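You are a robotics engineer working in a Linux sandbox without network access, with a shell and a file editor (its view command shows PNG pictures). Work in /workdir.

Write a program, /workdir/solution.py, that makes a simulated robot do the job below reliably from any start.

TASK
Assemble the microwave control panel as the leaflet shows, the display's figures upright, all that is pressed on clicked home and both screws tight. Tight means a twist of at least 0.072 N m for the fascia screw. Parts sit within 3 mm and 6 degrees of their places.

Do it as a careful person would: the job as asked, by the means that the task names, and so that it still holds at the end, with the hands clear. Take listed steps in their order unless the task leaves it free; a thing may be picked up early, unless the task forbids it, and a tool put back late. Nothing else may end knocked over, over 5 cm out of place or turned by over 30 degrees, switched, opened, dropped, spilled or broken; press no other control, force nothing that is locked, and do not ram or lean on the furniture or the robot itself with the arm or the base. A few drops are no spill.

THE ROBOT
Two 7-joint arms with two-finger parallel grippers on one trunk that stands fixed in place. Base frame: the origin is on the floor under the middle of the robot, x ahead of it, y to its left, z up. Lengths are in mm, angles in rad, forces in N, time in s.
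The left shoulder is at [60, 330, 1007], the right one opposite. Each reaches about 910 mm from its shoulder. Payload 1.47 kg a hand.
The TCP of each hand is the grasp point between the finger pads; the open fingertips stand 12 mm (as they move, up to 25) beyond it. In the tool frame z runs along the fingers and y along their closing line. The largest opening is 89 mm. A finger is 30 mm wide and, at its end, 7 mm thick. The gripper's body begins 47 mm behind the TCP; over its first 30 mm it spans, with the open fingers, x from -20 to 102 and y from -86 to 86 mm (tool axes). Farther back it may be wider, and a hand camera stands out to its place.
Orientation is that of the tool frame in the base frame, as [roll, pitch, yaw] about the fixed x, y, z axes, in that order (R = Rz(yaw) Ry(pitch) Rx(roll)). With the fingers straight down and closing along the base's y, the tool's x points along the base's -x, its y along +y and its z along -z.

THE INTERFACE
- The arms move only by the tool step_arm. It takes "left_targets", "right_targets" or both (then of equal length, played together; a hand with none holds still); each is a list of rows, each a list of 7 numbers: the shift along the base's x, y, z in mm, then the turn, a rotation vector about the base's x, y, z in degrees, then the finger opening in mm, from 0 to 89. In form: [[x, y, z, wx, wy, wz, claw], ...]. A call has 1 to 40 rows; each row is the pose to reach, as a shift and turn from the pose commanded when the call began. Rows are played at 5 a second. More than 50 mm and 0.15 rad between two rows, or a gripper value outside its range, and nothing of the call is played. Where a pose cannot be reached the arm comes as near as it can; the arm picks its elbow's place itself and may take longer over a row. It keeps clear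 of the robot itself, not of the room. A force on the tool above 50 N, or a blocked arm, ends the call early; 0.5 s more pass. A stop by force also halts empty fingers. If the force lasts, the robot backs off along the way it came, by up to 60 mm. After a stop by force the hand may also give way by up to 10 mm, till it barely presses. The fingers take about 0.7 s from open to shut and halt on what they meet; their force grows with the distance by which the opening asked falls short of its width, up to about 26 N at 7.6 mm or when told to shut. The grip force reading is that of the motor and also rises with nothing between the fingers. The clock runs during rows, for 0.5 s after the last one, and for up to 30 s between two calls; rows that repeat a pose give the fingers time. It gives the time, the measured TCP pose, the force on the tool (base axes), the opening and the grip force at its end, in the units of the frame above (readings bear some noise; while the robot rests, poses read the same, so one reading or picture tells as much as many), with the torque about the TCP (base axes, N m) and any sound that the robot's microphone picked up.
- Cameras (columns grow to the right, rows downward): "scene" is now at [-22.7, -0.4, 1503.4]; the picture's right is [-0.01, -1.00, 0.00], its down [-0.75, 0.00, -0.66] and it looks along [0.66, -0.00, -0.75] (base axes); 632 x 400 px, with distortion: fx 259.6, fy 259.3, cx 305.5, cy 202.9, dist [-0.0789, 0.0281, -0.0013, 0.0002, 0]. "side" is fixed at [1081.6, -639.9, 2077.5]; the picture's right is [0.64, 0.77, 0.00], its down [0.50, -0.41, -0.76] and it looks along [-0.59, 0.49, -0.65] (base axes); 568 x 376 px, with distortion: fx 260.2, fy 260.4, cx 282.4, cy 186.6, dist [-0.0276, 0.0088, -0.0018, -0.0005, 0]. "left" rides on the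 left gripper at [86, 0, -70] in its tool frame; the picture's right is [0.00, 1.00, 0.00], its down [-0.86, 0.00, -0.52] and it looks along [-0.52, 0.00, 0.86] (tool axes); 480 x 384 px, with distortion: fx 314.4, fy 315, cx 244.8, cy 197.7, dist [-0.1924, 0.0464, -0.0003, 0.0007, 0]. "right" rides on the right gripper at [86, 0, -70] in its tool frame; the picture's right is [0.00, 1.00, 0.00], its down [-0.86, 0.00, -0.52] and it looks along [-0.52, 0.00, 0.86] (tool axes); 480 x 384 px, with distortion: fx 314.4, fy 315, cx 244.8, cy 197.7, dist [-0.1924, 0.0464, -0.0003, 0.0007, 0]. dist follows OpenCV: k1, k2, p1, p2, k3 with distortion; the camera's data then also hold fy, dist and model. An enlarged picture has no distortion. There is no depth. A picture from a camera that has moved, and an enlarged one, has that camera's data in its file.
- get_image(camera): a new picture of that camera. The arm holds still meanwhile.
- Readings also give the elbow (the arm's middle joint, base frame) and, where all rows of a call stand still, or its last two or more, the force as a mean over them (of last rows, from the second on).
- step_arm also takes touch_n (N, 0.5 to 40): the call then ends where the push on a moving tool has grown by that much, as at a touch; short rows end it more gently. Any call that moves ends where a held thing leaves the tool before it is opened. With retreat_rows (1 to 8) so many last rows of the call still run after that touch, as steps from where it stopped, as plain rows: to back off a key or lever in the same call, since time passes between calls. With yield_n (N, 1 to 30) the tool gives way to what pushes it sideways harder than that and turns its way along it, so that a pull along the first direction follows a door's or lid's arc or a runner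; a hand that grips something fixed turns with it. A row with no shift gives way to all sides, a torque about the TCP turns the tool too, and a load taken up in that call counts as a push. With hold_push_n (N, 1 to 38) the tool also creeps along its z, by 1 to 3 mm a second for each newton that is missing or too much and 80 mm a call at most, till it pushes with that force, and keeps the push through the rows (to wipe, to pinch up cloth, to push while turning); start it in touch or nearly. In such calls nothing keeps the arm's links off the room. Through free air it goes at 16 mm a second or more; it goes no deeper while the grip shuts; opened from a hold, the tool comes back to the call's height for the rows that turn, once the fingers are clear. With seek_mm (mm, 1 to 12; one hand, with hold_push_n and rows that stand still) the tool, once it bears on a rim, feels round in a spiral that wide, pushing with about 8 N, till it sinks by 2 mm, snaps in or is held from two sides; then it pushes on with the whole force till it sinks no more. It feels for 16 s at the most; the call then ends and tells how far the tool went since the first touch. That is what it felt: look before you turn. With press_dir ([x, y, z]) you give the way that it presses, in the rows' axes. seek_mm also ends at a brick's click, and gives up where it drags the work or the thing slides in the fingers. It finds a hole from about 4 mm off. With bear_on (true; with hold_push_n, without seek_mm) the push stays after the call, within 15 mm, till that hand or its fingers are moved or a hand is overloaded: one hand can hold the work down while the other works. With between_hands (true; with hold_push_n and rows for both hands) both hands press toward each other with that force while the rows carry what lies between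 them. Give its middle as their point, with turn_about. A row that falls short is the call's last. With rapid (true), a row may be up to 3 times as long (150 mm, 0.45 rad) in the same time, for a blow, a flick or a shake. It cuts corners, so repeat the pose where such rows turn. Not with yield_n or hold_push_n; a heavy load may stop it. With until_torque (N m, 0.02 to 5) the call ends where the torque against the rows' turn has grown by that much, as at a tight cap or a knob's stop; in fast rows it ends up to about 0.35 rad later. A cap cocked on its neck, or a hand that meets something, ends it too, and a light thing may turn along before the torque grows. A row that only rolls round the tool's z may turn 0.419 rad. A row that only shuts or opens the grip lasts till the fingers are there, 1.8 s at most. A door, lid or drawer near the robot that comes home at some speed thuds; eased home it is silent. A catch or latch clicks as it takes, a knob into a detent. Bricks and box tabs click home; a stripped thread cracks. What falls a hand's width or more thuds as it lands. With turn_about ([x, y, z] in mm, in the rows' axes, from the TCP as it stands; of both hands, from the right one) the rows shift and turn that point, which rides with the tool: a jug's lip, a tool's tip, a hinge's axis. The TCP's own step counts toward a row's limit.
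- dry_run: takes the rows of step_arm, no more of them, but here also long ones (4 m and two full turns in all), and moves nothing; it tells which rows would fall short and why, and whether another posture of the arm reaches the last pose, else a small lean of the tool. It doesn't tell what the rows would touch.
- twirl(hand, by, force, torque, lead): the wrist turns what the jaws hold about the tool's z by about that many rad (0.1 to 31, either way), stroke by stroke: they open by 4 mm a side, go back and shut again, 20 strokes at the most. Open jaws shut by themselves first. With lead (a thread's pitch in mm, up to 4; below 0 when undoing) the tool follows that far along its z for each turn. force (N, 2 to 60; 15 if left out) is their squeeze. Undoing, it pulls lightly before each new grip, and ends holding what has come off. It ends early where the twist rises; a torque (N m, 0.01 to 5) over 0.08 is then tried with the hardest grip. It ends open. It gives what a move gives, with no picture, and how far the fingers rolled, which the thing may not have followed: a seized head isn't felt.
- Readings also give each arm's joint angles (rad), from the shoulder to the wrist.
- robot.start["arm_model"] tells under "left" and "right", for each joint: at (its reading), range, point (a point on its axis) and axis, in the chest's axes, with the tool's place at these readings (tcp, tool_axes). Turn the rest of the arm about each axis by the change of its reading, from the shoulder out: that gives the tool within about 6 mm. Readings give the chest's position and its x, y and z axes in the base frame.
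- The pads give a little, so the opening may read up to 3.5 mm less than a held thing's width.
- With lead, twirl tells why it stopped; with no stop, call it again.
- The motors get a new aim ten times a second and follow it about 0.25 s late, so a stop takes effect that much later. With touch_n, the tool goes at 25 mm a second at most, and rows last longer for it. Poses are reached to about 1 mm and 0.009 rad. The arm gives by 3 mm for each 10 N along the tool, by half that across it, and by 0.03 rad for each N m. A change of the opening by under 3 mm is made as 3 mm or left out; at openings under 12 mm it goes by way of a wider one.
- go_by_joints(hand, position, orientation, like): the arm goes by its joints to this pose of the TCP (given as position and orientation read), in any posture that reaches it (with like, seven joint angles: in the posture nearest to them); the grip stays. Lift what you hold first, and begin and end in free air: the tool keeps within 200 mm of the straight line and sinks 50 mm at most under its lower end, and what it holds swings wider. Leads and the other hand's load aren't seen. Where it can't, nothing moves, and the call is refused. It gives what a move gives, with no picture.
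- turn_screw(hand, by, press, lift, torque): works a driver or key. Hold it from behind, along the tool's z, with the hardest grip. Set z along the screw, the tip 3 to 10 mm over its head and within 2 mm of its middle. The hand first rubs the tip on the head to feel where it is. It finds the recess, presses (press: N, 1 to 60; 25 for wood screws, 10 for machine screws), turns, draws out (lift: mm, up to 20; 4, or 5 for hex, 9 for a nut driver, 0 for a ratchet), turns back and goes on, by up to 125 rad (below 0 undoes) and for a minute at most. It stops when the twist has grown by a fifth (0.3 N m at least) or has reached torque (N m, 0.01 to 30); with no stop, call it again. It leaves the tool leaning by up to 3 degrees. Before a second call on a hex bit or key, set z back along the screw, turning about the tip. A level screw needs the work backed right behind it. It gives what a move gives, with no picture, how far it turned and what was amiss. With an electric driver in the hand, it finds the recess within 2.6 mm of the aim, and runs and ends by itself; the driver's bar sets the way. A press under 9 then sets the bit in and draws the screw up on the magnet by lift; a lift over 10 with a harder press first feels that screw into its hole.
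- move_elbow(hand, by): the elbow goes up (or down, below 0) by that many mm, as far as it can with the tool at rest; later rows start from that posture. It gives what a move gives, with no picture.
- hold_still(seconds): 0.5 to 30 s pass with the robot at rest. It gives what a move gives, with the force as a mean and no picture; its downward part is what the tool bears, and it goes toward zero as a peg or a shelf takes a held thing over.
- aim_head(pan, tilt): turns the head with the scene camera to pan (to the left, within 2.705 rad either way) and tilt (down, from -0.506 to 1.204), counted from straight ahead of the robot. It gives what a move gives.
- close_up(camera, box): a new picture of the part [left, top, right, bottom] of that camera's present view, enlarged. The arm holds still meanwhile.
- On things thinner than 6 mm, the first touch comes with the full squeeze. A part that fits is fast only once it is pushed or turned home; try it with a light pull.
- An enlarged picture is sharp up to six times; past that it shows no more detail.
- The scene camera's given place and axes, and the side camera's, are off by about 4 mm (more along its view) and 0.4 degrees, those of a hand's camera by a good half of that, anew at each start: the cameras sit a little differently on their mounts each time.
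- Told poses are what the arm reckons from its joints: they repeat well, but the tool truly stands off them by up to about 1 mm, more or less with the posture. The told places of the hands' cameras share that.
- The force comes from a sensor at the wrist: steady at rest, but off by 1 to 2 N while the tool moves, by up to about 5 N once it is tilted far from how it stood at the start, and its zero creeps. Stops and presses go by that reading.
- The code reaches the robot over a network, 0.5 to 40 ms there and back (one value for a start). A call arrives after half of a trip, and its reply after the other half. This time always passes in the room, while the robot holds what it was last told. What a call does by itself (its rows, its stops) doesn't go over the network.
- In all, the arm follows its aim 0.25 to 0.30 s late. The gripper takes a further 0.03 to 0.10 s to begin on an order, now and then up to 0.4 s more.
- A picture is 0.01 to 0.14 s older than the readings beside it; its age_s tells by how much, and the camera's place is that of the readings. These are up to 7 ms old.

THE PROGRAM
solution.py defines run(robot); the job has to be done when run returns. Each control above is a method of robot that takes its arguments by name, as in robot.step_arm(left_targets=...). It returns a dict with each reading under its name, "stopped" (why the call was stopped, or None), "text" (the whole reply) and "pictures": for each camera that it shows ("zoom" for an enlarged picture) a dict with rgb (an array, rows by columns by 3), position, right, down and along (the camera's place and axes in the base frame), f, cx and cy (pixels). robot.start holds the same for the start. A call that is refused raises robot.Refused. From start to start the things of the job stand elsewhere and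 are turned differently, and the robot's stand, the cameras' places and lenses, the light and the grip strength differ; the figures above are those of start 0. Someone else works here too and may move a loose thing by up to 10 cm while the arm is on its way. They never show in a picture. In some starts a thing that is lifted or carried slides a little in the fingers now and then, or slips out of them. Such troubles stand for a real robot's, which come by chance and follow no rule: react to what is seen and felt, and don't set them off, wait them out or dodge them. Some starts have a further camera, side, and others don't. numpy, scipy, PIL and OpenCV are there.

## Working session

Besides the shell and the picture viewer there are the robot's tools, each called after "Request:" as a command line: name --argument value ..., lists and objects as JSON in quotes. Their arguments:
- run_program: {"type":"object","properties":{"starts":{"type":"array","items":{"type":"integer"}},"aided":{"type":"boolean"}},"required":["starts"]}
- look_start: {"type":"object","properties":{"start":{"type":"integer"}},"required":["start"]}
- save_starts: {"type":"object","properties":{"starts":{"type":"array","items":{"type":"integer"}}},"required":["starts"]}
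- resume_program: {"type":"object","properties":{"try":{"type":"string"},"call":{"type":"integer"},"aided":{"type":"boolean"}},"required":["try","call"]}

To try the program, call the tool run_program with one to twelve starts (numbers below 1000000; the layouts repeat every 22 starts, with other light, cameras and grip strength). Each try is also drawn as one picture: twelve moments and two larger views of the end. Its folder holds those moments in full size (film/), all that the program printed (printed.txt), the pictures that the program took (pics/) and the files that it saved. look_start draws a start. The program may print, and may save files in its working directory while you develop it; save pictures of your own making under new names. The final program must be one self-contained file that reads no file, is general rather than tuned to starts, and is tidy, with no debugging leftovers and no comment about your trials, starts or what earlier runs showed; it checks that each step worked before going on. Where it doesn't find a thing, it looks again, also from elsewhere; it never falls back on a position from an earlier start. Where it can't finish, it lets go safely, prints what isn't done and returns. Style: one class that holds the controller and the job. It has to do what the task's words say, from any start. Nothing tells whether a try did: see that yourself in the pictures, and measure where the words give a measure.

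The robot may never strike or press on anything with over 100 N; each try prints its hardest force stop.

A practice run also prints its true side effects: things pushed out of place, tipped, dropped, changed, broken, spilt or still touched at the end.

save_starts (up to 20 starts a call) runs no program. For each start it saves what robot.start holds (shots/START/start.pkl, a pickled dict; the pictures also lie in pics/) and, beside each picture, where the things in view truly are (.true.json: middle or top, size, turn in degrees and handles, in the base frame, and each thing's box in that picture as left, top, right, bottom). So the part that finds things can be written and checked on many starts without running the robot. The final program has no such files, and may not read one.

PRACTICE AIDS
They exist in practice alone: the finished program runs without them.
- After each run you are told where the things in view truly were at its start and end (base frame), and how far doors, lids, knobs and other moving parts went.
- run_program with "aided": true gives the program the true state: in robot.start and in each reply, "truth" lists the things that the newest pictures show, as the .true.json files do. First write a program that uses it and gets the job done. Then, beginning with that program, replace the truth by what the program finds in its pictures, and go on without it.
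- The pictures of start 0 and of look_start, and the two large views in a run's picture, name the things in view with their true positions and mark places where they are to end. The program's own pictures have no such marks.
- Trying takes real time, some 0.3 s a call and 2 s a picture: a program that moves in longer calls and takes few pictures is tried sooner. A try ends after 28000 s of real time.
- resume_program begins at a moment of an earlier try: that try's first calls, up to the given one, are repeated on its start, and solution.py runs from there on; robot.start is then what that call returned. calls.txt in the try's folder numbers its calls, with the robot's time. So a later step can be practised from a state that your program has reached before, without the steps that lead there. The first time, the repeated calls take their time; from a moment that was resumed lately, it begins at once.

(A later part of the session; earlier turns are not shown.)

```bash
cd /workdir; sed -n 1,420p src/main.py
```

```text
"""Assembles the microwave control panel with two arms and their hand cameras.

Lengths are in mm, angles in degrees and poses are 4 x 4 matrices. A part's frame lies in the middle
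of its underside, with u along it, v across it and z up.
"""
from contextlib import suppress
from itertools import product
from types import SimpleNamespace

import cv2
import numpy as np
from numpy.linalg import inv, norm
from scipy.optimize import linear_sum_assignment
from scipy.spatial.transform import Rotation


def shift(x=0.0, y=0.0, z=0.0):
    return motion([x, y, z, 0, 0, 0])


def spin(x=0.0, y=0.0, z=0.0):
    return motion([0, 0, 0, x, y, z])


def motion(six):
    """The pose of a shift and a rotation vector."""
    pose = np.eye(4)
    pose[:3, :3] = cv2.Rodrigues(np.radians(np.array(six[3:], float)))[0]
    pose[:3, 3] = six[:3]
    return pose


def change(start, end):
    """The shift and the rotation vector that lead from one pose to another."""
    turn = Rotation.from_matrix(end[:3, :3] @ start[:3, :3].T).as_rotvec(degrees=True)
    return np.r_[end[:3, 3] - start[:3, 3], turn]


def moved(pose, six):
    """The pose, shifted and turned about its own origin."""
    result = spin(*six[3:]) @ pose
    result[:3, 3] = pose[:3, 3] + six[:3]
    return result


def carry(pose, points):
    return np.asarray(points, float) @ pose[:3, :3].T + pose[:3, 3]


def best(results):
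    """The one of several (thing, quality) pairs with the highest quality."""
    return max(results, key=lambda result: result[1])


def lie_of(pose):
    """The one of the ways to lie on the table that a pose comes nearest to."""
    return max(LIES, key=lambda lie: lie[2, :3] @ pose[2, :3])


def placed(shape, u, v, z):
    return [(a + u, b + v, c, d, low + z, high + z) for a, b, c, d, low, high in shape]


# A shape lists blocks as (u, v, half length, half width, bottom, top). A block without a width is
# round, and one without a height is a mark or a hole in a surface.
ENDS = (-1, 1)
STEMS = (-14, 12, 38, 64, 90)
SHAPES = {
    "housing": [(0, 0, 176, 36, 3.3, 10.6)]
    + [(158 * end, 0, 8.45, 24.5, 11.7, 35.8) for end in ENDS]
    + [(158 * end, 0, 6.45, 22.5, 38.9, 38.9) for end in ENDS]
    + [(158 * end, 0, 2.15, 0, 38.9, 38.9) for end in ENDS]
    + [(138 * end, 14, 2.1, 0, 16.3, 22.9) for end in ENDS],
    "board": [(0, 0, 146, 22, 0, 1.6), (-12.1, 8.5, 12.9, 10.45, 2.2, 19)]
    + [(138 * end, 14, 2.3, 0, 1.6, 1.6) for end in ENDS]
    + [(126 * end, 0, 5.8, 5.8, 1.6, 9.4) for end in ENDS]
    + [(126 * end, 0, 3, 0, 9.9, 33.2) for end in ENDS]
    + [(u, -12, 4.8, 4.8, 1.6, 6.3) for u in STEMS]
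    + [(u, -12, 2.5, 0, 6.8, 32.3) for u in STEMS]
    + [(u, 11, 5.2, 1.75, 3.2, 6.75) for u in (30, 68)]
    + [(-70, 0, 15.3, 1.75, 3.6, 7.65), (103, 12, 2.2, 0, 2.4, 6.7)],
    "fascia": [(0, 0, 170, 28, 0, 29.7), (-70, 0, 29.2, 13.2, 29.7, 29.7)]
    + [(158 * end, 0, 2.7, 0, 29.7, 29.7) for end in ENDS]
    + [(126 * end, 0, 4.15, 0, 29.7, 29.7) for end in ENDS]
    + [(u, -12, 3.65, 0, 29.7, 29.7) for u in STEMS]
    + [(u, 11.1, 8, 1.55, 29.7, 29.7) for u in STEMS],
    "display": [(0, 0, 27.9, 11.9, 0, 22.6)],
    "relay": [(0, 0, 9.9, 6.9, 0, 16.5)],
    "buzzer": [(0, 0, 6.9, 0, 0, 13.5), (0, 0, 1.2, 0, 13.5, 13.5)],
    "knob": [(0, 0, 14.8, 0, 0, 16.4), (0, 0, 12.45, 0, 16.6, 16.6)],
    "button": [(0, 0, 7.65, 0, 0, 11.45)],
    "screw": [(0, 0, 4.4, 0, 14, 16.8), (0, 0, 2.5, 0, 1.5, 14)],
    "screw's core": [(0, 0, 4.4, 0, 14, 17.2), (0, 0, 2.1, 0, 0.5, 14)],
    "block": [(0, 0, 35, 16, 0, 16)],
}
SOCKETS = {"display": (16.9, 3), "relay": (6.4, 2.9), "buzzer": (3.4, 0), "knob": (4.1, 0), "button": (3.4, 0)}

# Colours as (brightness, red over green, blue over green): logarithms, relative to the table's.
PALETTE = [
    ("table", 0, 0, 0), ("table", -0.22, 0, 0), ("dark", -0.6, -0.16, 0), ("dark", -1.1, -0.03, 0),
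    ("grey", 0.05, -0.2, 0), ("white", 0.6, -0.19, 0), ("wood", 0, 0.04, -0.37),
    ("orange", -0.15, 0.38, -0.7), ("orange", 0.1, 0.27, -0.35), ("yellow", 0.2, -0.05, -0.85),
    ("red", -0.15, 0.6, -0.03), ("green", -0.35, -0.65, -0.42), ("blue", -0.1, -0.43, 0.38),
    ("mint", -0.2, -0.55, -0.05), ("violet", -0.3, 0, 0.35),
]
TONE = np.float32([[0.1, 1, 0], [0.1, -1, -1], [0.1, 0, 1]])
BUTTONS = ("blue", "yellow", "white", "red", "green")


def kind(shape, colours, side, *, handles=(0,), floor=3.0, stands=0.0, symmetry=360, push=8, within=3.0):
    """A kind of part: on which side it is looked for first, which blocks the fingers may take and how far
    above a block's foot they end, how high it stands, the turn that leaves it the same, and the
    push that has to bring it within some height of its seat."""
    return dict(shape=SHAPES[shape], colours=colours, side=side, handles=[SHAPES[shape][i] for i in handles],
                floor=floor, stands=stands, symmetry=symmetry, push=push, within=within, socket=SOCKETS.get(shape))


KINDS = {
    "housing": kind("housing", ("dark",), 0),
    "board": kind("board", ("green", "mint", "yellow"), 0, handles=(1, 13), floor=5.5, stands=10, push=4, within=2),
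    "fascia": kind("fascia", ("grey", "white"), 0),
    "block": kind("block", ("wood",), -1, symmetry=180),
    "screw": kind("screw", ("grey", "white", "dark"), -1, floor=-3.2, stands=8, symmetry=15, push=4),
    "display": kind("display", ("dark", "grey", "white", "mint"), 1, push=16),
    "relay": kind("relay", ("orange",), 1, symmetry=180),
    "buzzer": kind("buzzer", ("dark", "grey"), 1, symmetry=15),
    "knob": kind("knob", ("dark", "grey", "white"), 1, symmetry=15, within=5),
    **{colour + " button": kind("button", (colour,), -1, symmetry=15, within=4) for colour in BUTTONS},
}


def new_part(name):
    return SimpleNamespace(name=name, pose=None, hints=[], support=[], slack=FLAT, **KINDS[name])


# Where the parts belong, in the housing's frame.
BOARD_SEAT = (0, 0, 16)
BOARD_PARTS = {(-70, 0, 17.6): "display", (103, 12, 17.6): "buzzer", (30, 11, 17.6): "relay", (68, 11, 17.6): "relay"}
FASCIA_SEAT = (0, 0, 12)
FASCIA_TOP = 41.7
SCREW_SEATS = {"left": (-158, 0, 32.3), "right": (158, 0, 32.3)}
BUTTON_SEATS = [(u, -12, 43) for u in STEMS]
KNOB_SEATS = [(126 * end, 0, 43.7) for end in ENDS]
BLOCK_HOLES = (-18, 18)
SCREW_TURNS = 7
TIGHT = 0.085

SIDE = {"left": 1, "right": -1}
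OTHER = {"left": "right", "right": "left"}
DOWN = [0, 0, -1]
TABLE = 740.0
CRUISE = 885.0
REACH = 640.0
FINGERS_DOWN = spin(z=90) @ spin(x=180)
LOOKING_DOWN = spin(y=-36) @ spin(x=180)
EITHER_WAY = (spin(), spin(z=180))
LIES = (spin(), spin(x=90), spin(x=90) @ spin(z=90), spin(x=180), spin(x=80))
UPRIGHT, ON_SIDE, ON_END, ON_TOP, ON_RIM = LIES
FALLEN_SCREW = shift(z=4.6) @ ON_RIM @ shift(z=-15.4)
LOOKOUTS = [("left", 570, 320), ("left", 570, 30), ("right", 570, -250),
            ("right", 640, -60), ("left", 660, 220), ("right", 660, -330), ("left", 520, 420)]
MAP = np.stack(np.meshgrid(np.arange(440, 1000, 2.0), np.arange(-640, 640, 2.0), indexing="ij"), -1)
FLAT = (20, 20, 2, 0, 0, 20)
ON_TABLE = (20, 20, 0, 0, 0, 20)
ASLANT = (20, 20, 6, 6, 2, 20)
NUDGE = (2, 2, 1, 0, 0, 1)
LENS_SLACK = np.array([2.5, 2.5, 4, 0.25, 0.25, 0.25, 0.005])
FOUND = 0.45
TRIES = 6


class PanelAssembler:
    """The robot's controller and the job. A step that did not work raises RuntimeError."""

    def __init__(self, robot):
        self.robot, self.state = robot, dict(robot.start)
        self.troubles = (RuntimeError, ValueError, cv2.error, robot.Refused)
        self.aim = {hand: self.pose(hand) for hand in SIDE}
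        self.claw = {hand: min(89.0, self.state[hand + "_opening"]) for hand in SIDE}
        self.optics = {hand: robot.start["pictures"][hand] for hand in SIDE}
        self.mount = {}
        for hand, picture in self.optics.items():
            camera = shift(*picture["position"])
            camera[:3, :3] = Rotation.from_matrix(
                np.c_[picture["right"], picture["down"], picture["along"]]).as_matrix()
            self.mount[hand] = inv(self.aim[hand]) @ camera
        self.lens = {hand: np.zeros(7) for hand in SIDE}
        self.held = {}
        self.filled = set()
        self.fallen = set()
        self.failures = 0
        self.clicked = False
        self.at_rest = True
        self.panel = new_part("housing")
        self.names = {BOARD_SEAT: "board", **BOARD_PARTS, **dict.fromkeys(SCREW_SEATS.values(), "screw"),
                      **dict.fromkeys(KNOB_SEATS, "knob")}

    # Moving

    def call(self, control, **arguments):
        reply = getattr(self.robot, control)(**arguments)
        self.state.update(reply)
        self.at_rest = control in ("hold_still", "close_up")
        self.clicked |= any(sound in str(reply.get("heard")) for sound in ("snap", "click"))
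        return reply

    def pose(self, hand):
        pose = shift(*self.state[hand + "_position"])
        pose[:3, :3] = Rotation.from_euler("xyz", self.state[hand + "_orientation"]).as_matrix()
        return pose

    def force(self, hand):
        return np.array(self.state[hand + "_ft_force"], float)

    def play(self, paths, **options):
        """Plays a list of poses for each hand and returns why it stopped early, if it did."""
        rows = {hand + "_targets": [[*change(self.aim[hand], pose).tolist(), float(self.claw[hand])] for pose in path]
                for hand, path in paths.items()}
        stopped = self.call("step_arm", **rows, **options)["stopped"]
        pressing = "hold_push_n" in options
        for hand, path in paths.items():
            if len(paths) == 1 and not pressing and norm(change(path[-1], self.pose(hand))[:3]) > 8:
                stopped = stopped or "the hand fell short"
            self.aim[hand] = self.pose(hand) if stopped or pressing else path[-1]
        if self.held and "left the tool" in str(stopped):
            raise RuntimeError("the part slipped out of the fingers")
        return stopped

    @staticmethod
    def way(start, end, step, count=1):
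        """Poses on the straight way between two, at most a step apart."""
        six = change(start, end)
        count = max(count, int(np.ceil(max(norm(six[:3]) / step, norm(six[3:]) / 8))))
        return [moved(start, six * index / count) for index in range(1, count + 1)]

    def glide(self, hand, goal, step=30, **options):
        return self.play({hand: self.way(self.aim[hand], goal, step)}, **options)

    def rise(self, hand, height, step=15):
        self.glide(hand, shift(z=height) @ self.aim[hand], step)

    def grip(self, hand, opening):
        if opening != self.claw[hand]:
            self.claw[hand] = opening
            self.play({hand: [self.aim[hand]] * 2})
        return self.state[hand + "_opening"]

    def roll(self, hand, centre, angle):
        """Rolls the hand about its own axis to an angle from the centre pose."""
        now = inv(centre) @ self.aim[hand]
        angles = np.linspace(np.degrees(np.arctan2(now[1, 0], now[0, 0])), angle, 10)
        self.play({hand: [centre @ spin(z=angle) for angle in angles]})

    def downward(self, hand):
        """The way to press for a straight push: somewhat inward, as the loaded arm bends outward."""
        inward = (60, 330 * SIDE[hand]) - self.aim[hand][:2, 3]
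        return [*(0.35 * inward / norm(inward)).tolist(), -1]

    def push(self, hand, force):
        """Presses what is held down with this force, giving way sideways, and eases off again."""
        for newtons in (force, 2)[:1 + (force > 5)]:
            self.play({hand: [self.aim[hand]] * 10}, hold_push_n=newtons, press_dir=DOWN, yield_n=1)

    def press(self, hand):
        """Presses straight down, harder and harder till something clicks, and eases off again."""
        free = self.force(hand)
        for newtons in (14, 20, 26, 32, 37, 37):
            relief = shift(*(self.force(hand) - free)[:2] / 6)
            self.play({hand: [relief @ self.aim[hand]] * 8}, hold_push_n=newtons, press_dir=self.downward(hand))
            if self.clicked:
                break
        self.play({hand: [self.aim[hand]] * 8}, hold_push_n=2, press_dir=self.downward(hand))

    @staticmethod
    def stretch(hand, pose):
        """How far the wrist's centre is from the shoulder with the tool at this pose."""
        arm = carry(pose, (0, 0, -247)) - (60, 330 * SIDE[hand], 1007)
        along = arm @ pose[:3, 2]
        return np.hypot(along, norm(arm - along * pose[:3, 2]) - 76)

    @staticmethod
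    def twist(hand, pose):
        """How far the hand's camera is turned from facing away from the shoulder."""
        arm = complex(pose[0, 3] - 60, pose[1, 3] - 330 * SIDE[hand])
        return np.angle(complex(-pose[1, 1], pose[0, 1]) / arm, deg=True)

    def reachable(self, hand, pose):
        return abs(self.twist(hand, pose)) < 125 and all(
            self.stretch(hand, shift(z=height) @ pose) < REACH for height in (0, 45))

    def overhead(self, hand, pose):
        """The pose raised to a height fit for travel, and drawn in as far as the arm needs."""
        pose = shift(z=max(0, CRUISE - pose[2, 3])) @ pose
        while self.stretch(hand, pose) > REACH:
            inward = (60, 330 * SIDE[hand]) - pose[:2, 3]
            pose = shift(*4 * inward / norm(inward)) @ pose
        return pose

    def posture(self, hand, goal):
        """Joint angles that reach the pose with the elbow up."""
        model = self.robot.start["arm_model"][hand]
        limits = np.array(model["range"]) + (0.12, -0.12)
        home = shift(*model["tcp"])
        home[:3, :3] = Rotation.from_matrix(np.array(model["tool_axes"]).T).as_matrix()
        bearing = np.arctan2(goal[1, 3] - 330 * SIDE[hand], goal[0, 3] - 60)
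        angles = np.array([-SIDE[hand] * bearing, 0.5, 0, 1.5, 0, 1.0, SIDE[hand] * np.radians(self.twist(hand, goal))])
        for _ in range(60):
            link, points, axes = shift(*self.state["chest position"]), [], []
            for point, axis, turn in zip(np.array(model["point"]), np.array(model["axis"]), angles - model["at"]):
                points.append(carry(link, point)), axes.append(link[:3, :3] @ axis)
                link = link @ shift(*point) @ spin(*np.degrees(turn) * axis) @ shift(*-point)
            error = change(link @ home, goal) * (1, 1, 1, 3.5, 3.5, 3.5)
            if norm(error) < 0.1:
                break
            slopes = np.c_[np.cross(axes, carry(link, home[:3, 3]) - points), 200 * np.array(axes)].T
            step = slopes.T @ np.linalg.solve(slopes @ slopes.T + 25 * np.eye(6), error)
            angles = np.clip(angles + step * min(1, 0.3 / abs(step).max()), *limits.T)
        return angles.tolist()

    def leap(self, hand, goal):
        """Moves the arm by its joints, through free air."""
        stopped = self.call("go_by_joints", hand=hand, position=goal[:3, 3].tolist(), like=self.posture(hand, goal),
                            orientation=Rotation.from_matrix(goal[:3, :3]).as_euler("xyz").tolist())["stopped"]
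        self.aim[hand] = self.pose(hand) if stopped else goal
        if stopped:
            raise RuntimeError(f"the {hand} arm stopped on its way: {stopped}")

    def swing(self, hand, goal):
        """Takes the hand to the place over the goal, high above everything on the table."""
        if self.aim[hand][2, 3] < CRUISE - 5:
            self.glide(hand, self.overhead(hand, self.aim[hand]))
        goal = self.overhead(hand, goal)
        if abs(change(self.aim[hand], goal)).max() > 0.1:
            try:
                self.leap(hand, goal)
            except self.robot.Refused:
                self.leap(hand, shift(520, 200 * SIDE[hand], 950) @ spin(x=180))
                self.leap(hand, goal)

    def park(self, hand):
        self.swing(hand, shift(430, 480 * SIDE[hand], 1000) @ spin(x=180))

    def travel(self, hand, goal):
        self.park(OTHER[hand])
        self.swing(hand, goal)

    # Seeing

    def look(self, hand, focus=None, radius=None):
        """A picture without distortion of a ball around the focus, or of all that the camera sees."""
        if not self.at_rest:
            self.call("hold_still", seconds=0.5)
        optics, lens = self.optics[hand], self.lens[hand]
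        size = np.array(optics["rgb"].shape[1::-1], float)
        middle = half = size / 2
        if focus is not None:
            local = carry(inv(self.pose(hand) @ self.mount[hand]), focus)
            slope = local[:2] / local[2]
            bend = 1 + optics["dist"][0] * (slope @ slope) + optics["dist"][1] * (slope @ slope) ** 2
            half = size * np.clip(radius * optics["f"] / local[2] / size[1], 1 / 12, 1 / 2)
            middle = np.clip(optics["f"] * bend * slope + (optics["cx"], optics["cy"]), half, size - half)
        box = np.r_[middle - half, middle + half].tolist()
        picture = self.call("close_up", camera=hand, box=box)["pictures"]["zoom"]
        image = picture["rgb"].astype(np.float32)
        image *= 140 / np.percentile(image.mean(2), 90)
        tool, gap = self.pose(hand), self.state[hand + "_opening"] / 2
        blockers = [([(0, (gap + 7) * end, 15, 7, -47, self.fingertips(2 * gap)) for end in ENDS], tool)]
        if hand in self.held:
            blockers.append((self.held[hand].shape, tool @ self.held[hand].in_hand))
        return SimpleNamespace(image=cv2.GaussianBlur(image, (0, 0), 0.5 if half[0] > 150 else 1.0), tool=tool,
                               camera=tool @ self.mount[hand] @ motion(lens[:6]), f=picture["f"] * (1 + lens[6]),
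                               centre=np.array([picture["cx"], picture["cy"]]), blockers=blockers, jolt=np.zeros(3))

    def facing(self, hand, focus, distance, axes):
        """The pose with these axes from which the hand's camera looks at the focus."""
        camera = axes @ self.mount[hand]
        return shift(*(focus - distance * camera[:3, 2] - camera[:3, 3])) @ axes

    @staticmethod
    def project(view, camera, points):
        local = carry(inv(camera), points)
        return local[..., :2] / np.maximum(local[..., 2:], 1) * view.f + view.centre

    @staticmethod
    def sample(image, pixels):
        pixels = pixels.astype(np.float32)
        return cv2.remap(image, pixels[..., 0], pixels[..., 1], cv2.INTER_LINEAR)

    @staticmethod
    def outline(shape, eye):
        """Points on the edges of a shape as seen from the eye, and the edges' directions."""
        lines, rows = [], []
        for u, v, length, width, low, high in shape:
            if width:
                posts = [(u + i * length, v + j * width) for i, j in ((1, 1), (-1, 1), (-1, -1), (1, -1))]
                lines += [((*posts[i - 1], z), (*posts[i], z)) for i in range(4) for z in {low, high}]
            else:
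                angle = np.linspace(0, 2 * np.pi, int(10 + 3 * length), endpoint=False)
                cos, sin = np.cos(angle), np.sin(angle)
                rows += [np.c_[u + length * cos, v + length * sin, z + 0 * cos, -sin, cos, 0 * cos]
                         for z in {low, high}]
                way = complex(eye[0] - u, eye[1] - v)
                flanks = np.angle(way) + np.arccos(min(1, length / abs(way))) * np.array(ENDS)
                posts = np.c_[u + length * np.cos(flanks), v + length * np.sin(flanks)]
            lines += [((*post, low), (*post, high)) for post in posts if high - low > 3]
        for start, end in np.array(lines, float):
            size = norm(end - start)
            steps = np.linspace(0, 1, int(3 + size / (1.5 + size / 100)))[1:-1, None]
            rows.append(np.c_[start + steps * (end - start), (end - start) / size + 0 * steps])
        return np.hsplit(np.vstack(rows), 2)

    @staticmethod
    def hidden(shape, points, eye, give=0.12):
        """Which points the shape hides from the eye."""
        ray = eye - points + 1e-7
        result = np.zeros(len(points), bool)
        for u, v, length, width, low, high in shape:
            if high == low:
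                continue
            first = ((u - length + give, v - (width or length) + give, low + give) - points) / ray
```

```bash
cd /workdir; sed -n 420,850p src/main.py
```

```text
            first = ((u - length + give, v - (width or length) + give, low + give) - points) / ray
            second = ((u + length - give, v + (width or length) - give, high - give) - points) / ray
            near, far = np.minimum(first, second).max(1), np.maximum(first, second).min(1)
            if not width:
                offset, flat = points[:, :2] - (u, v), (ray[:, :2] ** 2).sum(1)
                middle = -(offset * ray[:, :2]).sum(1) / flat
                half = middle ** 2 - ((offset ** 2).sum(1) - (length - give) ** 2) / flat
                half = np.sqrt(np.maximum(half, 0))
                near, far = np.maximum(near, middle - half), np.minimum(far, middle + half)
            result |= (far > np.maximum(near, 0)) & (near < 1)
        return result

    def visible(self, view, shape, pose):
        """The camera in the part's frame, and the edge points that it sees with their directions."""
        camera = inv(pose) @ view.camera
        eye = camera[:3, 3]
        points, along = self.outline(shape, eye)
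        pixels = self.project(view, camera, points)
        across = np.cross(along, points - eye)
        keep = (pixels > 8).all(1) & (pixels < np.array(view.image.shape[1::-1]) - 8).all(1)
        keep &= norm(across, axis=1) > 0.25 * norm(points - eye, axis=1)
        keep[keep] = ~self.hidden(shape, points[keep], eye)
        for blocker, place in view.blockers:
            local = inv(place) @ pose
            keep[keep] = ~self.hidden(blocker, carry(local, points[keep]), carry(local, eye), -1)
        return camera, points[keep], along[keep], across[keep] / norm(across[keep], axis=1)[:, None]

    def search(self, shape, pose, views, span, twist):
        """Shifts and turns the pose over a grid till the shape's edges lie best on the pictures'."""
        step = max(0.75, span / 10)
        steps = np.arange(-round(span / step), round(span / step) + 1) * step
        lie = lie_of(pose)
        offsets = carry(inv(lie), list(product(steps, steps, [0])))
        seen = [(view, *self.visible(view, shape, pose)) for view in views]
        cloud = np.vstack([entry[2] for entry in seen])
        if len(cloud) < 12:
            return pose
        pivot = cloud.mean(0)
        count = int(np.radians(twist) * norm(cloud - pivot, axis=1).max() / (1.5 * step))
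        turns = [shift(*pivot) @ spin(*angle * lie[2, :3]) @ shift(*-pivot)
                 for angle in np.arange(-count, count + 1) * twist / max(count, 1)]
        score = np.zeros((len(turns), len(offsets)))
        for view, camera, points, along, _ in seen:
            if not len(points):
                continue
            points, along = points[::1 + len(cloud) // 500], along[::1 + len(cloud) // 500]
            zoom = min(1, 1.7 / step * norm(points.mean(0) - camera[:3, 3]) / view.f)
            image = cv2.resize(view.image, None, fx=zoom, fy=zoom, interpolation=cv2.INTER_AREA)
            slope = (cv2.Sobel(image, -1, 1, 0) + 1j * cv2.Sobel(image, -1, 0, 1)) / 8
            field = (slope ** 2).sum(2) / ((abs(slope) ** 2).sum(2) + 12)
            field = cv2.GaussianBlur(np.dstack([field.real, field.imag]), (0, 0), 0.8)
            for row, turn in zip(score, turns):
                pixels = self.project(view, camera, carry(turn, points))
                way = (self.project(view, camera, carry(turn, points + along)) - pixels) @ (1, 1j)
                way = (way / abs(way)) ** 2
                pixels = self.project(view, camera, (carry(turn, points) + offsets[:, None]).reshape(-1, 3))
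                found = self.sample(field, (pixels.reshape(len(offsets), -1, 2) + 0.5) * zoom - 0.5)
                row -= found[..., 0] @ way.real + found[..., 1] @ way.imag
        turn, offset = np.unravel_index(score.argmax(), score.shape)
        return pose @ shift(*offsets[offset]) @ turns[turn]

    def edges(self, view, shape, pose, window):
        """For each visible edge point: how far off the picture's edge lies, and how clear it is."""
        camera, points, along, across = self.visible(view, shape, pose)
        if not len(points):
            return camera, points, across, np.zeros(0), np.zeros(0)
        pixel = norm(points - camera[:3, 3], axis=1).mean() / view.f
        window = max(window, 2.5 * pixel)
        step = max(0.6 * pixel, 0.08)
        reach = np.arange(-int(window / step) - 2, int(window / step) + 3) * step
        probes = points[:, None] + reach[:, None] * across[:, None]
        profile = sum(self.sample(view.image, self.project(view, camera, probes + side * along[:, None]))
                      for side in (-0.4, 0, 0.4)) / 3
        slope = norm(profile[:, 2:] - profile[:, :-2], axis=2) / (2 * step) * max(pixel, 0.15)
        before, here, after = slope[:, :-2], slope[:, 1:-1], slope[:, 2:]
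        peaks = here * ((here >= before) & (here > after))
        index = np.argmax(np.sqrt(peaks) * np.exp(-0.7 * (reach[2:-2] / window) ** 2), 1)
        before, here, after, peaks = (values[np.arange(len(index)), index] for values in (before, here, after, peaks))
        fraction = np.clip(0.5 * (before - after) / np.minimum(before - 2 * here + after, -1e-6), -1, 1)
        return camera, points, across, reach[2:-2][index] + step * fraction, np.clip((peaks - 1) / 3, 0, 1)

    def fit(self, shape, pose, views, slack=FLAT, lens=None, pivot=np.eye(4)):
        """Refines a pose on the pictures' edges, and the camera's own errors if a lens is given.

        Slack tells how far the pose may stray along and about the pivot's axes. Returns the pose and
        the share of the edges that were found, in the free direction where that share is least.
        """
        spread = np.r_[slack, LENS_SLACK * (lens is not None), [0.15 * (len(views) > 1)] * 3 * len(views)]
        state = np.concatenate([np.zeros(13)] + [view.jolt for view in views])
        for window in (2.5, 1.6, 1, 0.7, 0.7):
            rows, gaps, clear = [], [], []
            for index, view in enumerate(views):
                jolt = slice(13 + 3 * index, 16 + 3 * index)
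                view = SimpleNamespace(**vars(view))
                view.camera = view.camera @ motion(state[6:12]) @ shift(*state[jolt])
                view.f *= 1 + state[12]
                trial = pose @ pivot @ motion(state[:6]) @ inv(pivot)
                camera, points, across, gap, strength = self.edges(view, shape, trial, window)
                local, normal = carry(inv(camera), points), across @ camera[:3, :3]
                points, across = carry(inv(pivot), points), across @ pivot[:3, :3]
                row = np.zeros((len(points), len(state)))
                row[:, :13] = np.c_[across, np.radians(np.cross(points, across)), -normal,
                                    -np.radians(np.cross(local, normal)), (normal * local)[:, :2].sum(1)]
                row[:, jolt] = -normal
                rows.append(row), gaps.append(gap), clear.append(strength)
            rows, gaps, clear = np.vstack(rows), np.concatenate(gaps), np.concatenate(clear)
            if len(gaps) < 12:
                return pose, 0.0
            gaps, scaled = gaps + rows @ state, rows * spread
            for _ in range(3):
                weight = 6 * clear / (1 + ((gaps - rows @ state) / (0.45 * window)) ** 2) ** 2
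                normal = scaled.T * weight
                state = spread * np.linalg.solve(normal @ scaled + np.eye(len(state)), normal @ gaps)
        if lens is not None:
            lens += state[6:13]
        angles = np.arange(8 if slack[1] >= slack[0] else 1) * np.pi / 8
        ways = (rows[:, :2] @ [np.cos(angles), np.sin(angles)]) ** 2
        found = clear * (abs(gaps - rows @ state) < 0.45)
        return pose @ pivot @ motion(state[:6]) @ inv(pivot), float((found @ ways / (ways.sum(0) + 1)).min())

    def match(self, shape, pose, views, span=8, twist=0, slack=FLAT):
        return self.fit(shape, self.search(shape, pose, views, span, twist), views, slack, pivot=inv(lie_of(pose)))

    def chart(self, view, height):
        """Names the colour of each cell of a map of the table, seen at this height above it."""
        pixels = self.project(view, view.camera, np.dstack([MAP, np.full(MAP.shape[:2], TABLE + height)]))
        seen = self.sample(np.ones(view.image.shape[:2], np.float32), pixels) > 0.99
        tone = np.log(self.sample(view.image, pixels) + 4) @ TONE
        tone -= np.median(tone[seen & (abs(MAP - (690, 20)) < (190, 460)).all(2)], 0)
        bare = (seen & (norm(tone, axis=2) < 0.1)).astype(np.float32)[..., None]
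        blurred = cv2.blur(np.dstack([tone * bare, bare]), (41, 41))
        tone -= blurred[..., :3] / (blurred[..., 3:] + 0.02)
        samples = np.array([entry[1:] for entry in PALETTE]) * (0.3, 1, 1)
        nearest = (2 * tone @ samples.T - (samples ** 2).sum(1)).argmax(2)
        return np.where(seen, np.array([entry[0] for entry in PALETTE])[nearest], "")

    def candidates(self, view, shape, colours, count):
        """Poses where a patch of the part's size and colours lies on the table, likeliest first."""
        _, _, length, width, _, height = shape[0]
        names = self.chart(view, 0.75 * height)
        inside, ground = np.isin(names, colours).astype(np.float32), (names == "table").astype(np.float32)
        size = int(length / 2 + 12)
        cells = 2.0 * np.stack(np.mgrid[-size:size + 1, -size:size + 1], -1)
        yaws = np.arange(-180, 0, min(10, 450 / length)) if width else [-90]
        scores = []
        for yaw in yaws:
            local = cells @ spin(z=yaw)[:2, :2]
            outside = (abs(local) - (length, width)).max(2) if width else norm(local, axis=2) - length
            core, rim = outside < -1, (outside > 2 + 0.15 * height) & (outside < 7 + 0.15 * height)
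            scores.append(cv2.filter2D(inside, -1, core / core.sum())
                          * cv2.filter2D(0.5 * (1 - inside + ground), -1, rim / rim.sum()))
        peaks, poses = np.max(scores, 0), []
        while len(poses) < count and peaks.max() > 0.3:
            cell = np.unravel_index(peaks.argmax(), peaks.shape)
            yaw = yaws[np.argmax([score[cell] for score in scores])]
            poses.append(shift(*MAP[cell], TABLE) @ spin(z=yaw))
            peaks[norm(MAP - MAP[cell], axis=2) < length + 10] = 0
        return poses

    def silhouette(self, view, shape, poses):
        """The one of the poses that, once shifted over the table, best covers a grey patch, and how well."""
        tone = np.log(cv2.GaussianBlur(view.image, (0, 0), 1.5) + 4) @ TONE
        _, red, blue = np.moveaxis(tone - np.percentile(tone, 70, (0, 1)), 2, 0)
        grey, fits = np.float32(np.clip(-10 * red - 0.4, 0, 1) * (blue > -0.45)), []
        for pose in poses:
            mask, camera = np.zeros_like(grey), inv(pose) @ view.camera
            for block in shape:
                pixels = self.project(view, camera, self.outline([block], camera[:3, 3])[0])
                cv2.fillConvexPoly(mask, cv2.convexHull(np.int32(pixels)), 1)
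            if not 0 < mask.sum() == mask[1:-1, 1:-1].sum():
                return pose, 0
            left, top, width, height = cv2.boundingRect(cv2.dilate(np.uint8(mask), np.ones((31, 31))))
            misfit, _, corner, _ = cv2.minMaxLoc(
                cv2.matchTemplate(grey, mask[top:top + height, left:left + width], cv2.TM_SQDIFF))
            pixel = self.project(view, view.camera, pose[:3, 3]) + corner - (left, top)
            ray, drop = view.camera[:3, :3] @ np.r_[pixel - view.centre, view.f], (pose - view.camera)[:3, 3]
            fits.append((shift(*ray * drop[2] / ray[2] - drop) @ pose, max(0, 1 - misfit / mask.sum())))
        return best(fits)

    def legibility(self, view, pose):
        """How well the display's face shows its figures upright, if it lies in this pose."""
        text = cv2.putText(np.zeros((120, 400), np.uint8), "12:00", (10, 100), cv2.FONT_HERSHEY_SIMPLEX, 4, 255, 12)
        left, top, width, height = cv2.boundingRect(text)
        text = cv2.resize(text[top:top + height, left:left + width], (76, 22), interpolation=cv2.INTER_AREA)
        v, u = np.mgrid[11:-11.1:-0.5, -26:26.1:0.5]
        cells = carry(pose, np.dstack([u, v, np.full(u.shape, SHAPES["display"][0][5])]))
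        face = self.sample(view.image, self.project(view, view.camera, cells))[..., 1:].mean(2)
        face, text = (ink - cv2.GaussianBlur(ink, (0, 0), 4) for ink in (face, np.float32(np.pad(text, 3))))
        return cv2.matchTemplate(face, text, cv2.TM_CCOEFF_NORMED).max()

    # Finding

    def find(self, part):
        """Looks for a part from one lookout after another, and maps the free room around it."""
        inspect = self.inspect_long if part.shape[0][2] > 100 else self.inspect_small
        inspect, count = (self.inspect_screw, 8) if part.name == "screw" else (inspect, 3)
        for hand, x, y in sorted(LOOKOUTS[:3], key=lambda spot: abs(spot[2] - 300 * part.side)) + LOOKOUTS[3:]:
            self.travel(hand, self.facing(hand, np.array([x, y, TABLE]), 480, LOOKING_DOWN))
            if hand not in self.held:
                self.grip(hand, 89)
            overview = self.look(hand)
            guesses = self.candidates(overview, part.shape, part.colours, 2 * count)
            if part.name not in ("housing", "board"):
                guesses = [guess for guess in guesses if not self.covers(self.panel, guess)]
            for guess in part.hints + guesses[:count]:
                pose, quality = inspect(hand, part, shift(z=part.stands) @ guess)
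                if quality > FOUND:
                    part.pose, part.room = pose, self.room(overview, part.shape, self.middle(part, pose))
                    return part
        raise RuntimeError(f"the {part.name} is nowhere to be seen")

    def inspect_long(self, hand, part, guess):
        """The pose of a long part near a guess, from three close pictures, and how well it fits. One that was
        seen before has not turned round, and a board that has fallen may lie aslant on something."""
        _, _, length, _, _, height = part.shape[0]
        views = [self.look(hand, carry(guess, (u * length, 0, height)), 62) for u in (-0.8, 0, 0.8)]
        slack = (20, 20, 4, 0, 0, 20)
        pose, _ = best(self.match(part.shape, guess @ turn, views, 22, 3, slack) for turn in EITHER_WAY)
        turns = [turn for turn in EITHER_WAY if part.pose is None or (pose @ turn)[:3, 0] @ part.pose[:3, 0] >= 0]
        if part.name == "board" and self.may_have_fallen("board"):
            part.slack = ASLANT
            rolls = [turn @ spin(x=roll) for turn, roll in product(turns, range(-28, 29, 7))]
            slopes = [shift(u, 0, z) @ spin(y=pitch) for u, z, pitch in product((-26, 0, 26), (0, 10), (-6, 0, 6))]
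            for trials in (rolls, slopes):
                pose, quality = best(self.match(part.shape, pose @ trial, views, 12, 1, ASLANT) for trial in trials)
            return pose, quality
        pose, quality = best(self.fit(part.shape, pose @ turn, views, slack) for turn in turns)
        return shift(z=guess[2, 3] - pose[2, 3]) @ pose, quality

    def inspect_small(self, hand, part, guess):
        """The pose of a small part near a guess, and how well it fits. One that has fallen may lie any way."""
        _, _, length, width, _, height = part.shape[0]
        part.view = self.look(hand, carry(guess, (0, 0, height / 2)), 25 + 0.9 * length)

        def lying(lie):
            rest = shift(z=self.halves(part, lie)[2]) @ lie @ shift(z=-height / 2)
            twist = 14 if length > 20 else 45 * bool(width or lie is not UPRIGHT)
            return best(self.match(part.shape, guess @ spin(z=turn) @ rest, [part.view], 11, twist, ON_TABLE)
                        for turn in ((0,) if length > 20 else (0, 90)))

        pose, quality = standing = lying(UPRIGHT)
        if part.name == "display" and quality > FOUND:
            standing = best((pose @ turn, self.legibility(part.view, pose @ turn)) for turn in EITHER_WAY)
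            if standing[1] > FOUND:
                return standing
        if not part.socket or not self.may_have_fallen(part.name):
            return standing
        flipped = pose @ shift(z=height) @ ON_TOP
        if self.fit([(0, 0, *part.socket, 0, 0)], flipped, [part.view], (0.5, 0.5, 0, 0, 0, 0))[1] > 0.5:
            standing = flipped, quality
        return best([standing, lying(ON_SIDE), lying(ON_END)])

    def inspect_screw(self, hand, screw, guess):
        """The pose of a fallen screw near a guess, on its block or on the table, and how well it fits."""
        view = self.look(hand, guess[:3, 3], 45)
        lies = [UPRIGHT, shift(z=17.2) @ ON_TOP] + [spin(z=turn) @ FALLEN_SCREW for turn in range(0, 360, 5)]
        for level in (screw.block.shape[0][5], 0):
            place = shift(*guess[:2, 3], TABLE + level)
            pose, quality = self.silhouette(view, SHAPES["screw's core"], [place @ lie for lie in lies])
            if self.covers(screw.block, self.middle(screw, pose)):
                break
        u, v, _ = carry(inv(screw.block.pose), pose[:3, 3])
        in_hole = lie_of(pose) is not ON_RIM and np.hypot(abs(u) - BLOCK_HOLES[1], v) < 7
        return pose, 0 if in_hole or self.covers(self.panel, pose) else quality ** 2

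    def may_have_fallen(self, name):
        return name in self.fallen or self.failures > 1

    @staticmethod
    def halves(part, lie):
        """Half the length, width and height of a part that lies this way."""
        _, _, length, width, _, height = part.shape[0]
        return abs(lie[:3, :3]) @ (length, width or length, height / 2)

    @staticmethod
    def middle(part, pose):
        """The level frame in the middle of a part, however it lies."""
        return pose @ shift(z=part.shape[0][5] / 2) @ inv(lie_of(pose))

    def find_screw(self):
        """Finds the block, and a screw that has fallen or else one that stands in it."""
        block, screw = self.find(new_part("block")), new_part("screw")
        if self.may_have_fallen("screw"):
            screw.block, screw.hints = block, [block.pose]
            with suppress(RuntimeError):
                return self.find(screw)
        block.view.blockers.append((block.shape, block.pose))
        places = {u: block.pose @ shift(u, 0, screw.stands) for u in BLOCK_HOLES}
        u = max(places, key=lambda u: self.match(screw.shape, places[u], [block.view], 1, 0, (1, 1, 0, 0, 0, 0))[1])
        screw.pose, screw.room, screw.support = places[u], block.room, placed(block.shape, -u, 0, -screw.stands)
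        return screw

    @staticmethod
    def covers(part, pose):
        return (abs(carry(inv(part.pose), pose[:3, 3])[:2]) < part.shape[0][2:4]).all()

    def room(self, view, shape, pose):
        """How far each cell of the map is from anything but bare table and this part."""
        _, _, length, width, _, height = shape[0]
        local = (MAP - pose[:2, 3]) @ pose[:2, :2]
        outside = (abs(local) - (length, width)).max(2) if width else norm(local, axis=2) - length
        free = (self.chart(view, 12) == "table") | (outside < 3 + 0.3 * height)
        return 2 * cv2.distanceTransform(cv2.medianBlur(free.astype(np.uint8), 3), cv2.DIST_L2, 5)

    def locate(self, hand, shape, pose, hover, spots, radius, slack=FLAT):
        """Measures a thing around some spots on it, from two sides, on the way to the hovering pose."""
        self.swing(hand, hover @ spin(z=np.copysign(70, self.twist(hand, hover))))
        views = [self.look(hand, focus, radius) for focus in carry(pose, spots)]
        if self.glide(hand, hover):
            raise RuntimeError("the hand did not get to its place")
        views += [self.look(hand, focus, radius) for focus in carry(pose, spots)]
        twist = 3 * bool(shape[0][3])
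        pose, quality = best(self.match(shape, shift(z=height) @ pose, views, 8, twist, slack)
                             for height in (0, -2.5, 2.5))
        if quality < 0.4 or self.fit(shape, pose, views[len(spots):], NUDGE)[1] < 0.25:
            raise RuntimeError("it is not where it was seen")
        return pose

    def calibrate(self, hand):
        """Learns how the hand's camera sits by looking at the housing's end from many sides."""
        side, views = SIDE[hand], []
        focus = carry(self.panel.pose, (-145 * side, 0, 25))
        for yaw, lean, distance in ((-90, (0, 0), 125), (0, (0, -25), 135), (0, (25 * side, 0), 135),
                                    (90, (0, 0), 125), (70, (0, 0), 230), (-70, (0, 0), 230)):
            self.travel(hand, shift(*focus) @ spin(*lean) @ spin(z=yaw) @ spin(x=180) @ shift(z=-distance))
            views.append(self.look(hand, focus, 46))
        pose = self.search(self.panel.shape, self.panel.pose, views, 10, 3)
        for view in views:
            view.jolt = (pose - self.search(self.panel.shape, pose, [view], 7, 0))[:3, 3] @ view.camera[:3, :3]
        lens = self.lens[hand].copy()
        pose, quality = self.fit(self.panel.shape, pose, views, FLAT, lens)
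        if quality < 0.62:
            raise RuntimeError(f"the {hand} camera's pictures of the housing do not agree")
        self.lens[hand], self.panel.pose = lens, pose

    # Planning a grip

    @staticmethod
    def fingertips(opening):
        """How far the fingertips stand beyond the grasp point."""
        return np.interp(opening, (0, 12, 20, 30, 45, 60, 75, 89), (24.2, 24.8, 25, 24.8, 23.3, 21.2, 17.5, 12))

    def finger_points(self, span, play):
        """Points on the lower fingers, in the tool's frame, opened by this much on each side."""
        return np.array([(x * min(1, 0.87 + back / 45), end * (span / 2 + y * (play + (7 if back < 10 else 14))),
                          self.fingertips(span) - back)
                         for x in np.linspace(-15, 15, 9) for y in (0, 0.25, 0.5, 0.75, 1) for end in ENDS
                         for back in (0, 5, 10, 15, 21, 28, 36)])

    @staticmethod
    def clearance(shape, points):
        """The least distance from the points to the shape's blocks."""
        least = 50.0
        for u, v, length, width, low, high in shape:
            flat = points[:, :2] - (u, v)
            flat = abs(flat) - (length, width) if width else norm(flat, axis=1)[:, None] - length
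            gaps = np.c_[flat, np.maximum(low - points[:, 2], points[:, 2] - high)]
            least = min(least, (norm(np.maximum(gaps, 0), axis=1) + np.minimum(gaps.max(1), 0)).min())
        return least

    def crowding(self, part, tool, span):
        """A cost for how near the open fingers come to the things around a part."""
        cells = (carry(tool, self.finger_points(span, 5))[:, :2] - MAP[0, 0]) / 2
        return 40 * np.clip(1 - self.sample(part.room, cells[None, :, ::-1]) / 6, 0, 1).mean()

    def grips(self, handle, floor):
        """All ways to hold a block, as (cost, tool's pose in the part's frame, width), cheapest first."""
        u, v, length, width, low, high = handle
        ways = []
        for turn, tilt, offset in product(range(0, 360, 90 if width else 15), range(0, 46, 4), (0, 4, 8)):
            span = 2 * (width if width and turn % 180 else length)
            height = floor + 13 * np.sin(np.radians(tilt))
            if height - offset * np.tan(np.radians(tilt)) < 0.6 * (high - low) - 2.2:
                tip = shift(u, v, low) @ spin(z=turn) @ shift(0, offset, height) @ spin(x=tilt)
                ways.append((0.15 * (tilt + offset), tip @ FINGERS_DOWN @ shift(z=-self.fingertips(span)), span))
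        return sorted(ways, key=lambda way: way[0])

    def plan(self, part, goal):
        """The best hand and grip for taking the part to the goal, by the first handle that allows it, or None."""
        return next(filter(None, (self.plan_by(handle, part, goal) for handle in part.handles)), None)

    def plan_by(self, handle, part, goal):
        chosen, least = None, np.inf
        rest = [block for block in part.shape if block != handle] if part.name == "board" else []
        for (cost, grip, span), hand in product(self.grips(handle, part.floor), SIDE):
            if cost >= least:
                break
            if not self.reachable(hand, goal @ grip):
                continue
            fingers = carry(grip, self.finger_points(span, 3))
            gap = min(self.clearance(rest, fingers),
                      self.clearance(self.panel.shape, carry(inv(self.panel.pose) @ goal, fingers)))
            cost += max(0, 2.5 - gap) ** 2 + abs(self.twist(hand, goal @ grip)) / 60
            if gap < 0 or cost >= least:
                continue
            for turn in range(0, 360, part.symmetry):
                tool = part.pose @ spin(z=turn) @ grip
                if self.reachable(hand, tool):
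                    total = cost + self.crowding(part, tool, span) + abs(self.twist(hand, tool)) / 60
                    if total < least:
                        chosen, least = SimpleNamespace(hand=hand, grip=grip, span=span, turn=spin(z=turn)), total
        return chosen

    def plan_press(self, shape, seat):
        """The best hand, and its pose in the panel's frame, for pressing on the part that was added last."""
        top, others, ways = shift(*seat) @ shift(z=shape[-1][5]), self.panel.shape[:-len(shape)], []
        for hand, turn, tilt in product(SIDE, range(0, 360, 30), range(0, 46, 5)):
            pose = top @ spin(z=turn) @ spin(x=tilt) @ FINGERS_DOWN @ shift(13 * bool(tilt), 0, -self.fingertips(0))
            tool = self.panel.pose @ pose
            if self.reachable(hand, tool):
                gap = self.clearance(others, carry(pose, self.finger_points(0, 0)))
                detour = norm(change(self.aim[hand], tool)[:3]) / 1000 + abs(self.twist(hand, tool)) / 60
                ways.append((0.15 * tilt + max(0, 6 - gap) ** 2 + detour, hand, pose))
        if not ways:
            raise RuntimeError("no hand reaches the part")
        return min(ways, key=lambda way: way[0])[1:]

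    # Handling a part with one hand

    def pick(self, part, plan):
        hand = plan.hand
        self.park(OTHER[hand])
        self.grip(hand, plan.span + 10)
        hover, height = shift(z=45) @ part.pose @ plan.turn @ plan.grip, part.pose[2, 3]
        part.pose = self.locate(hand, part.shape + part.support, part.pose, hover, [(0, 0, 12)],
                                22 + 0.7 * part.shape[0][2], part.slack) @ plan.turn
        goal = shift(z=max(0, height - 0.5 - part.pose[2, 3])) @ part.pose @ plan.grip
        above = shift(z=40) @ goal
        if part.name == "screw" and lie_of(part.pose) is not UPRIGHT:
            self.lower(hand, goal, 6)
        elif self.play({hand: self.way(self.aim[hand], above, 10) + self.way(above, goal, 5)}, touch_n=4):
```

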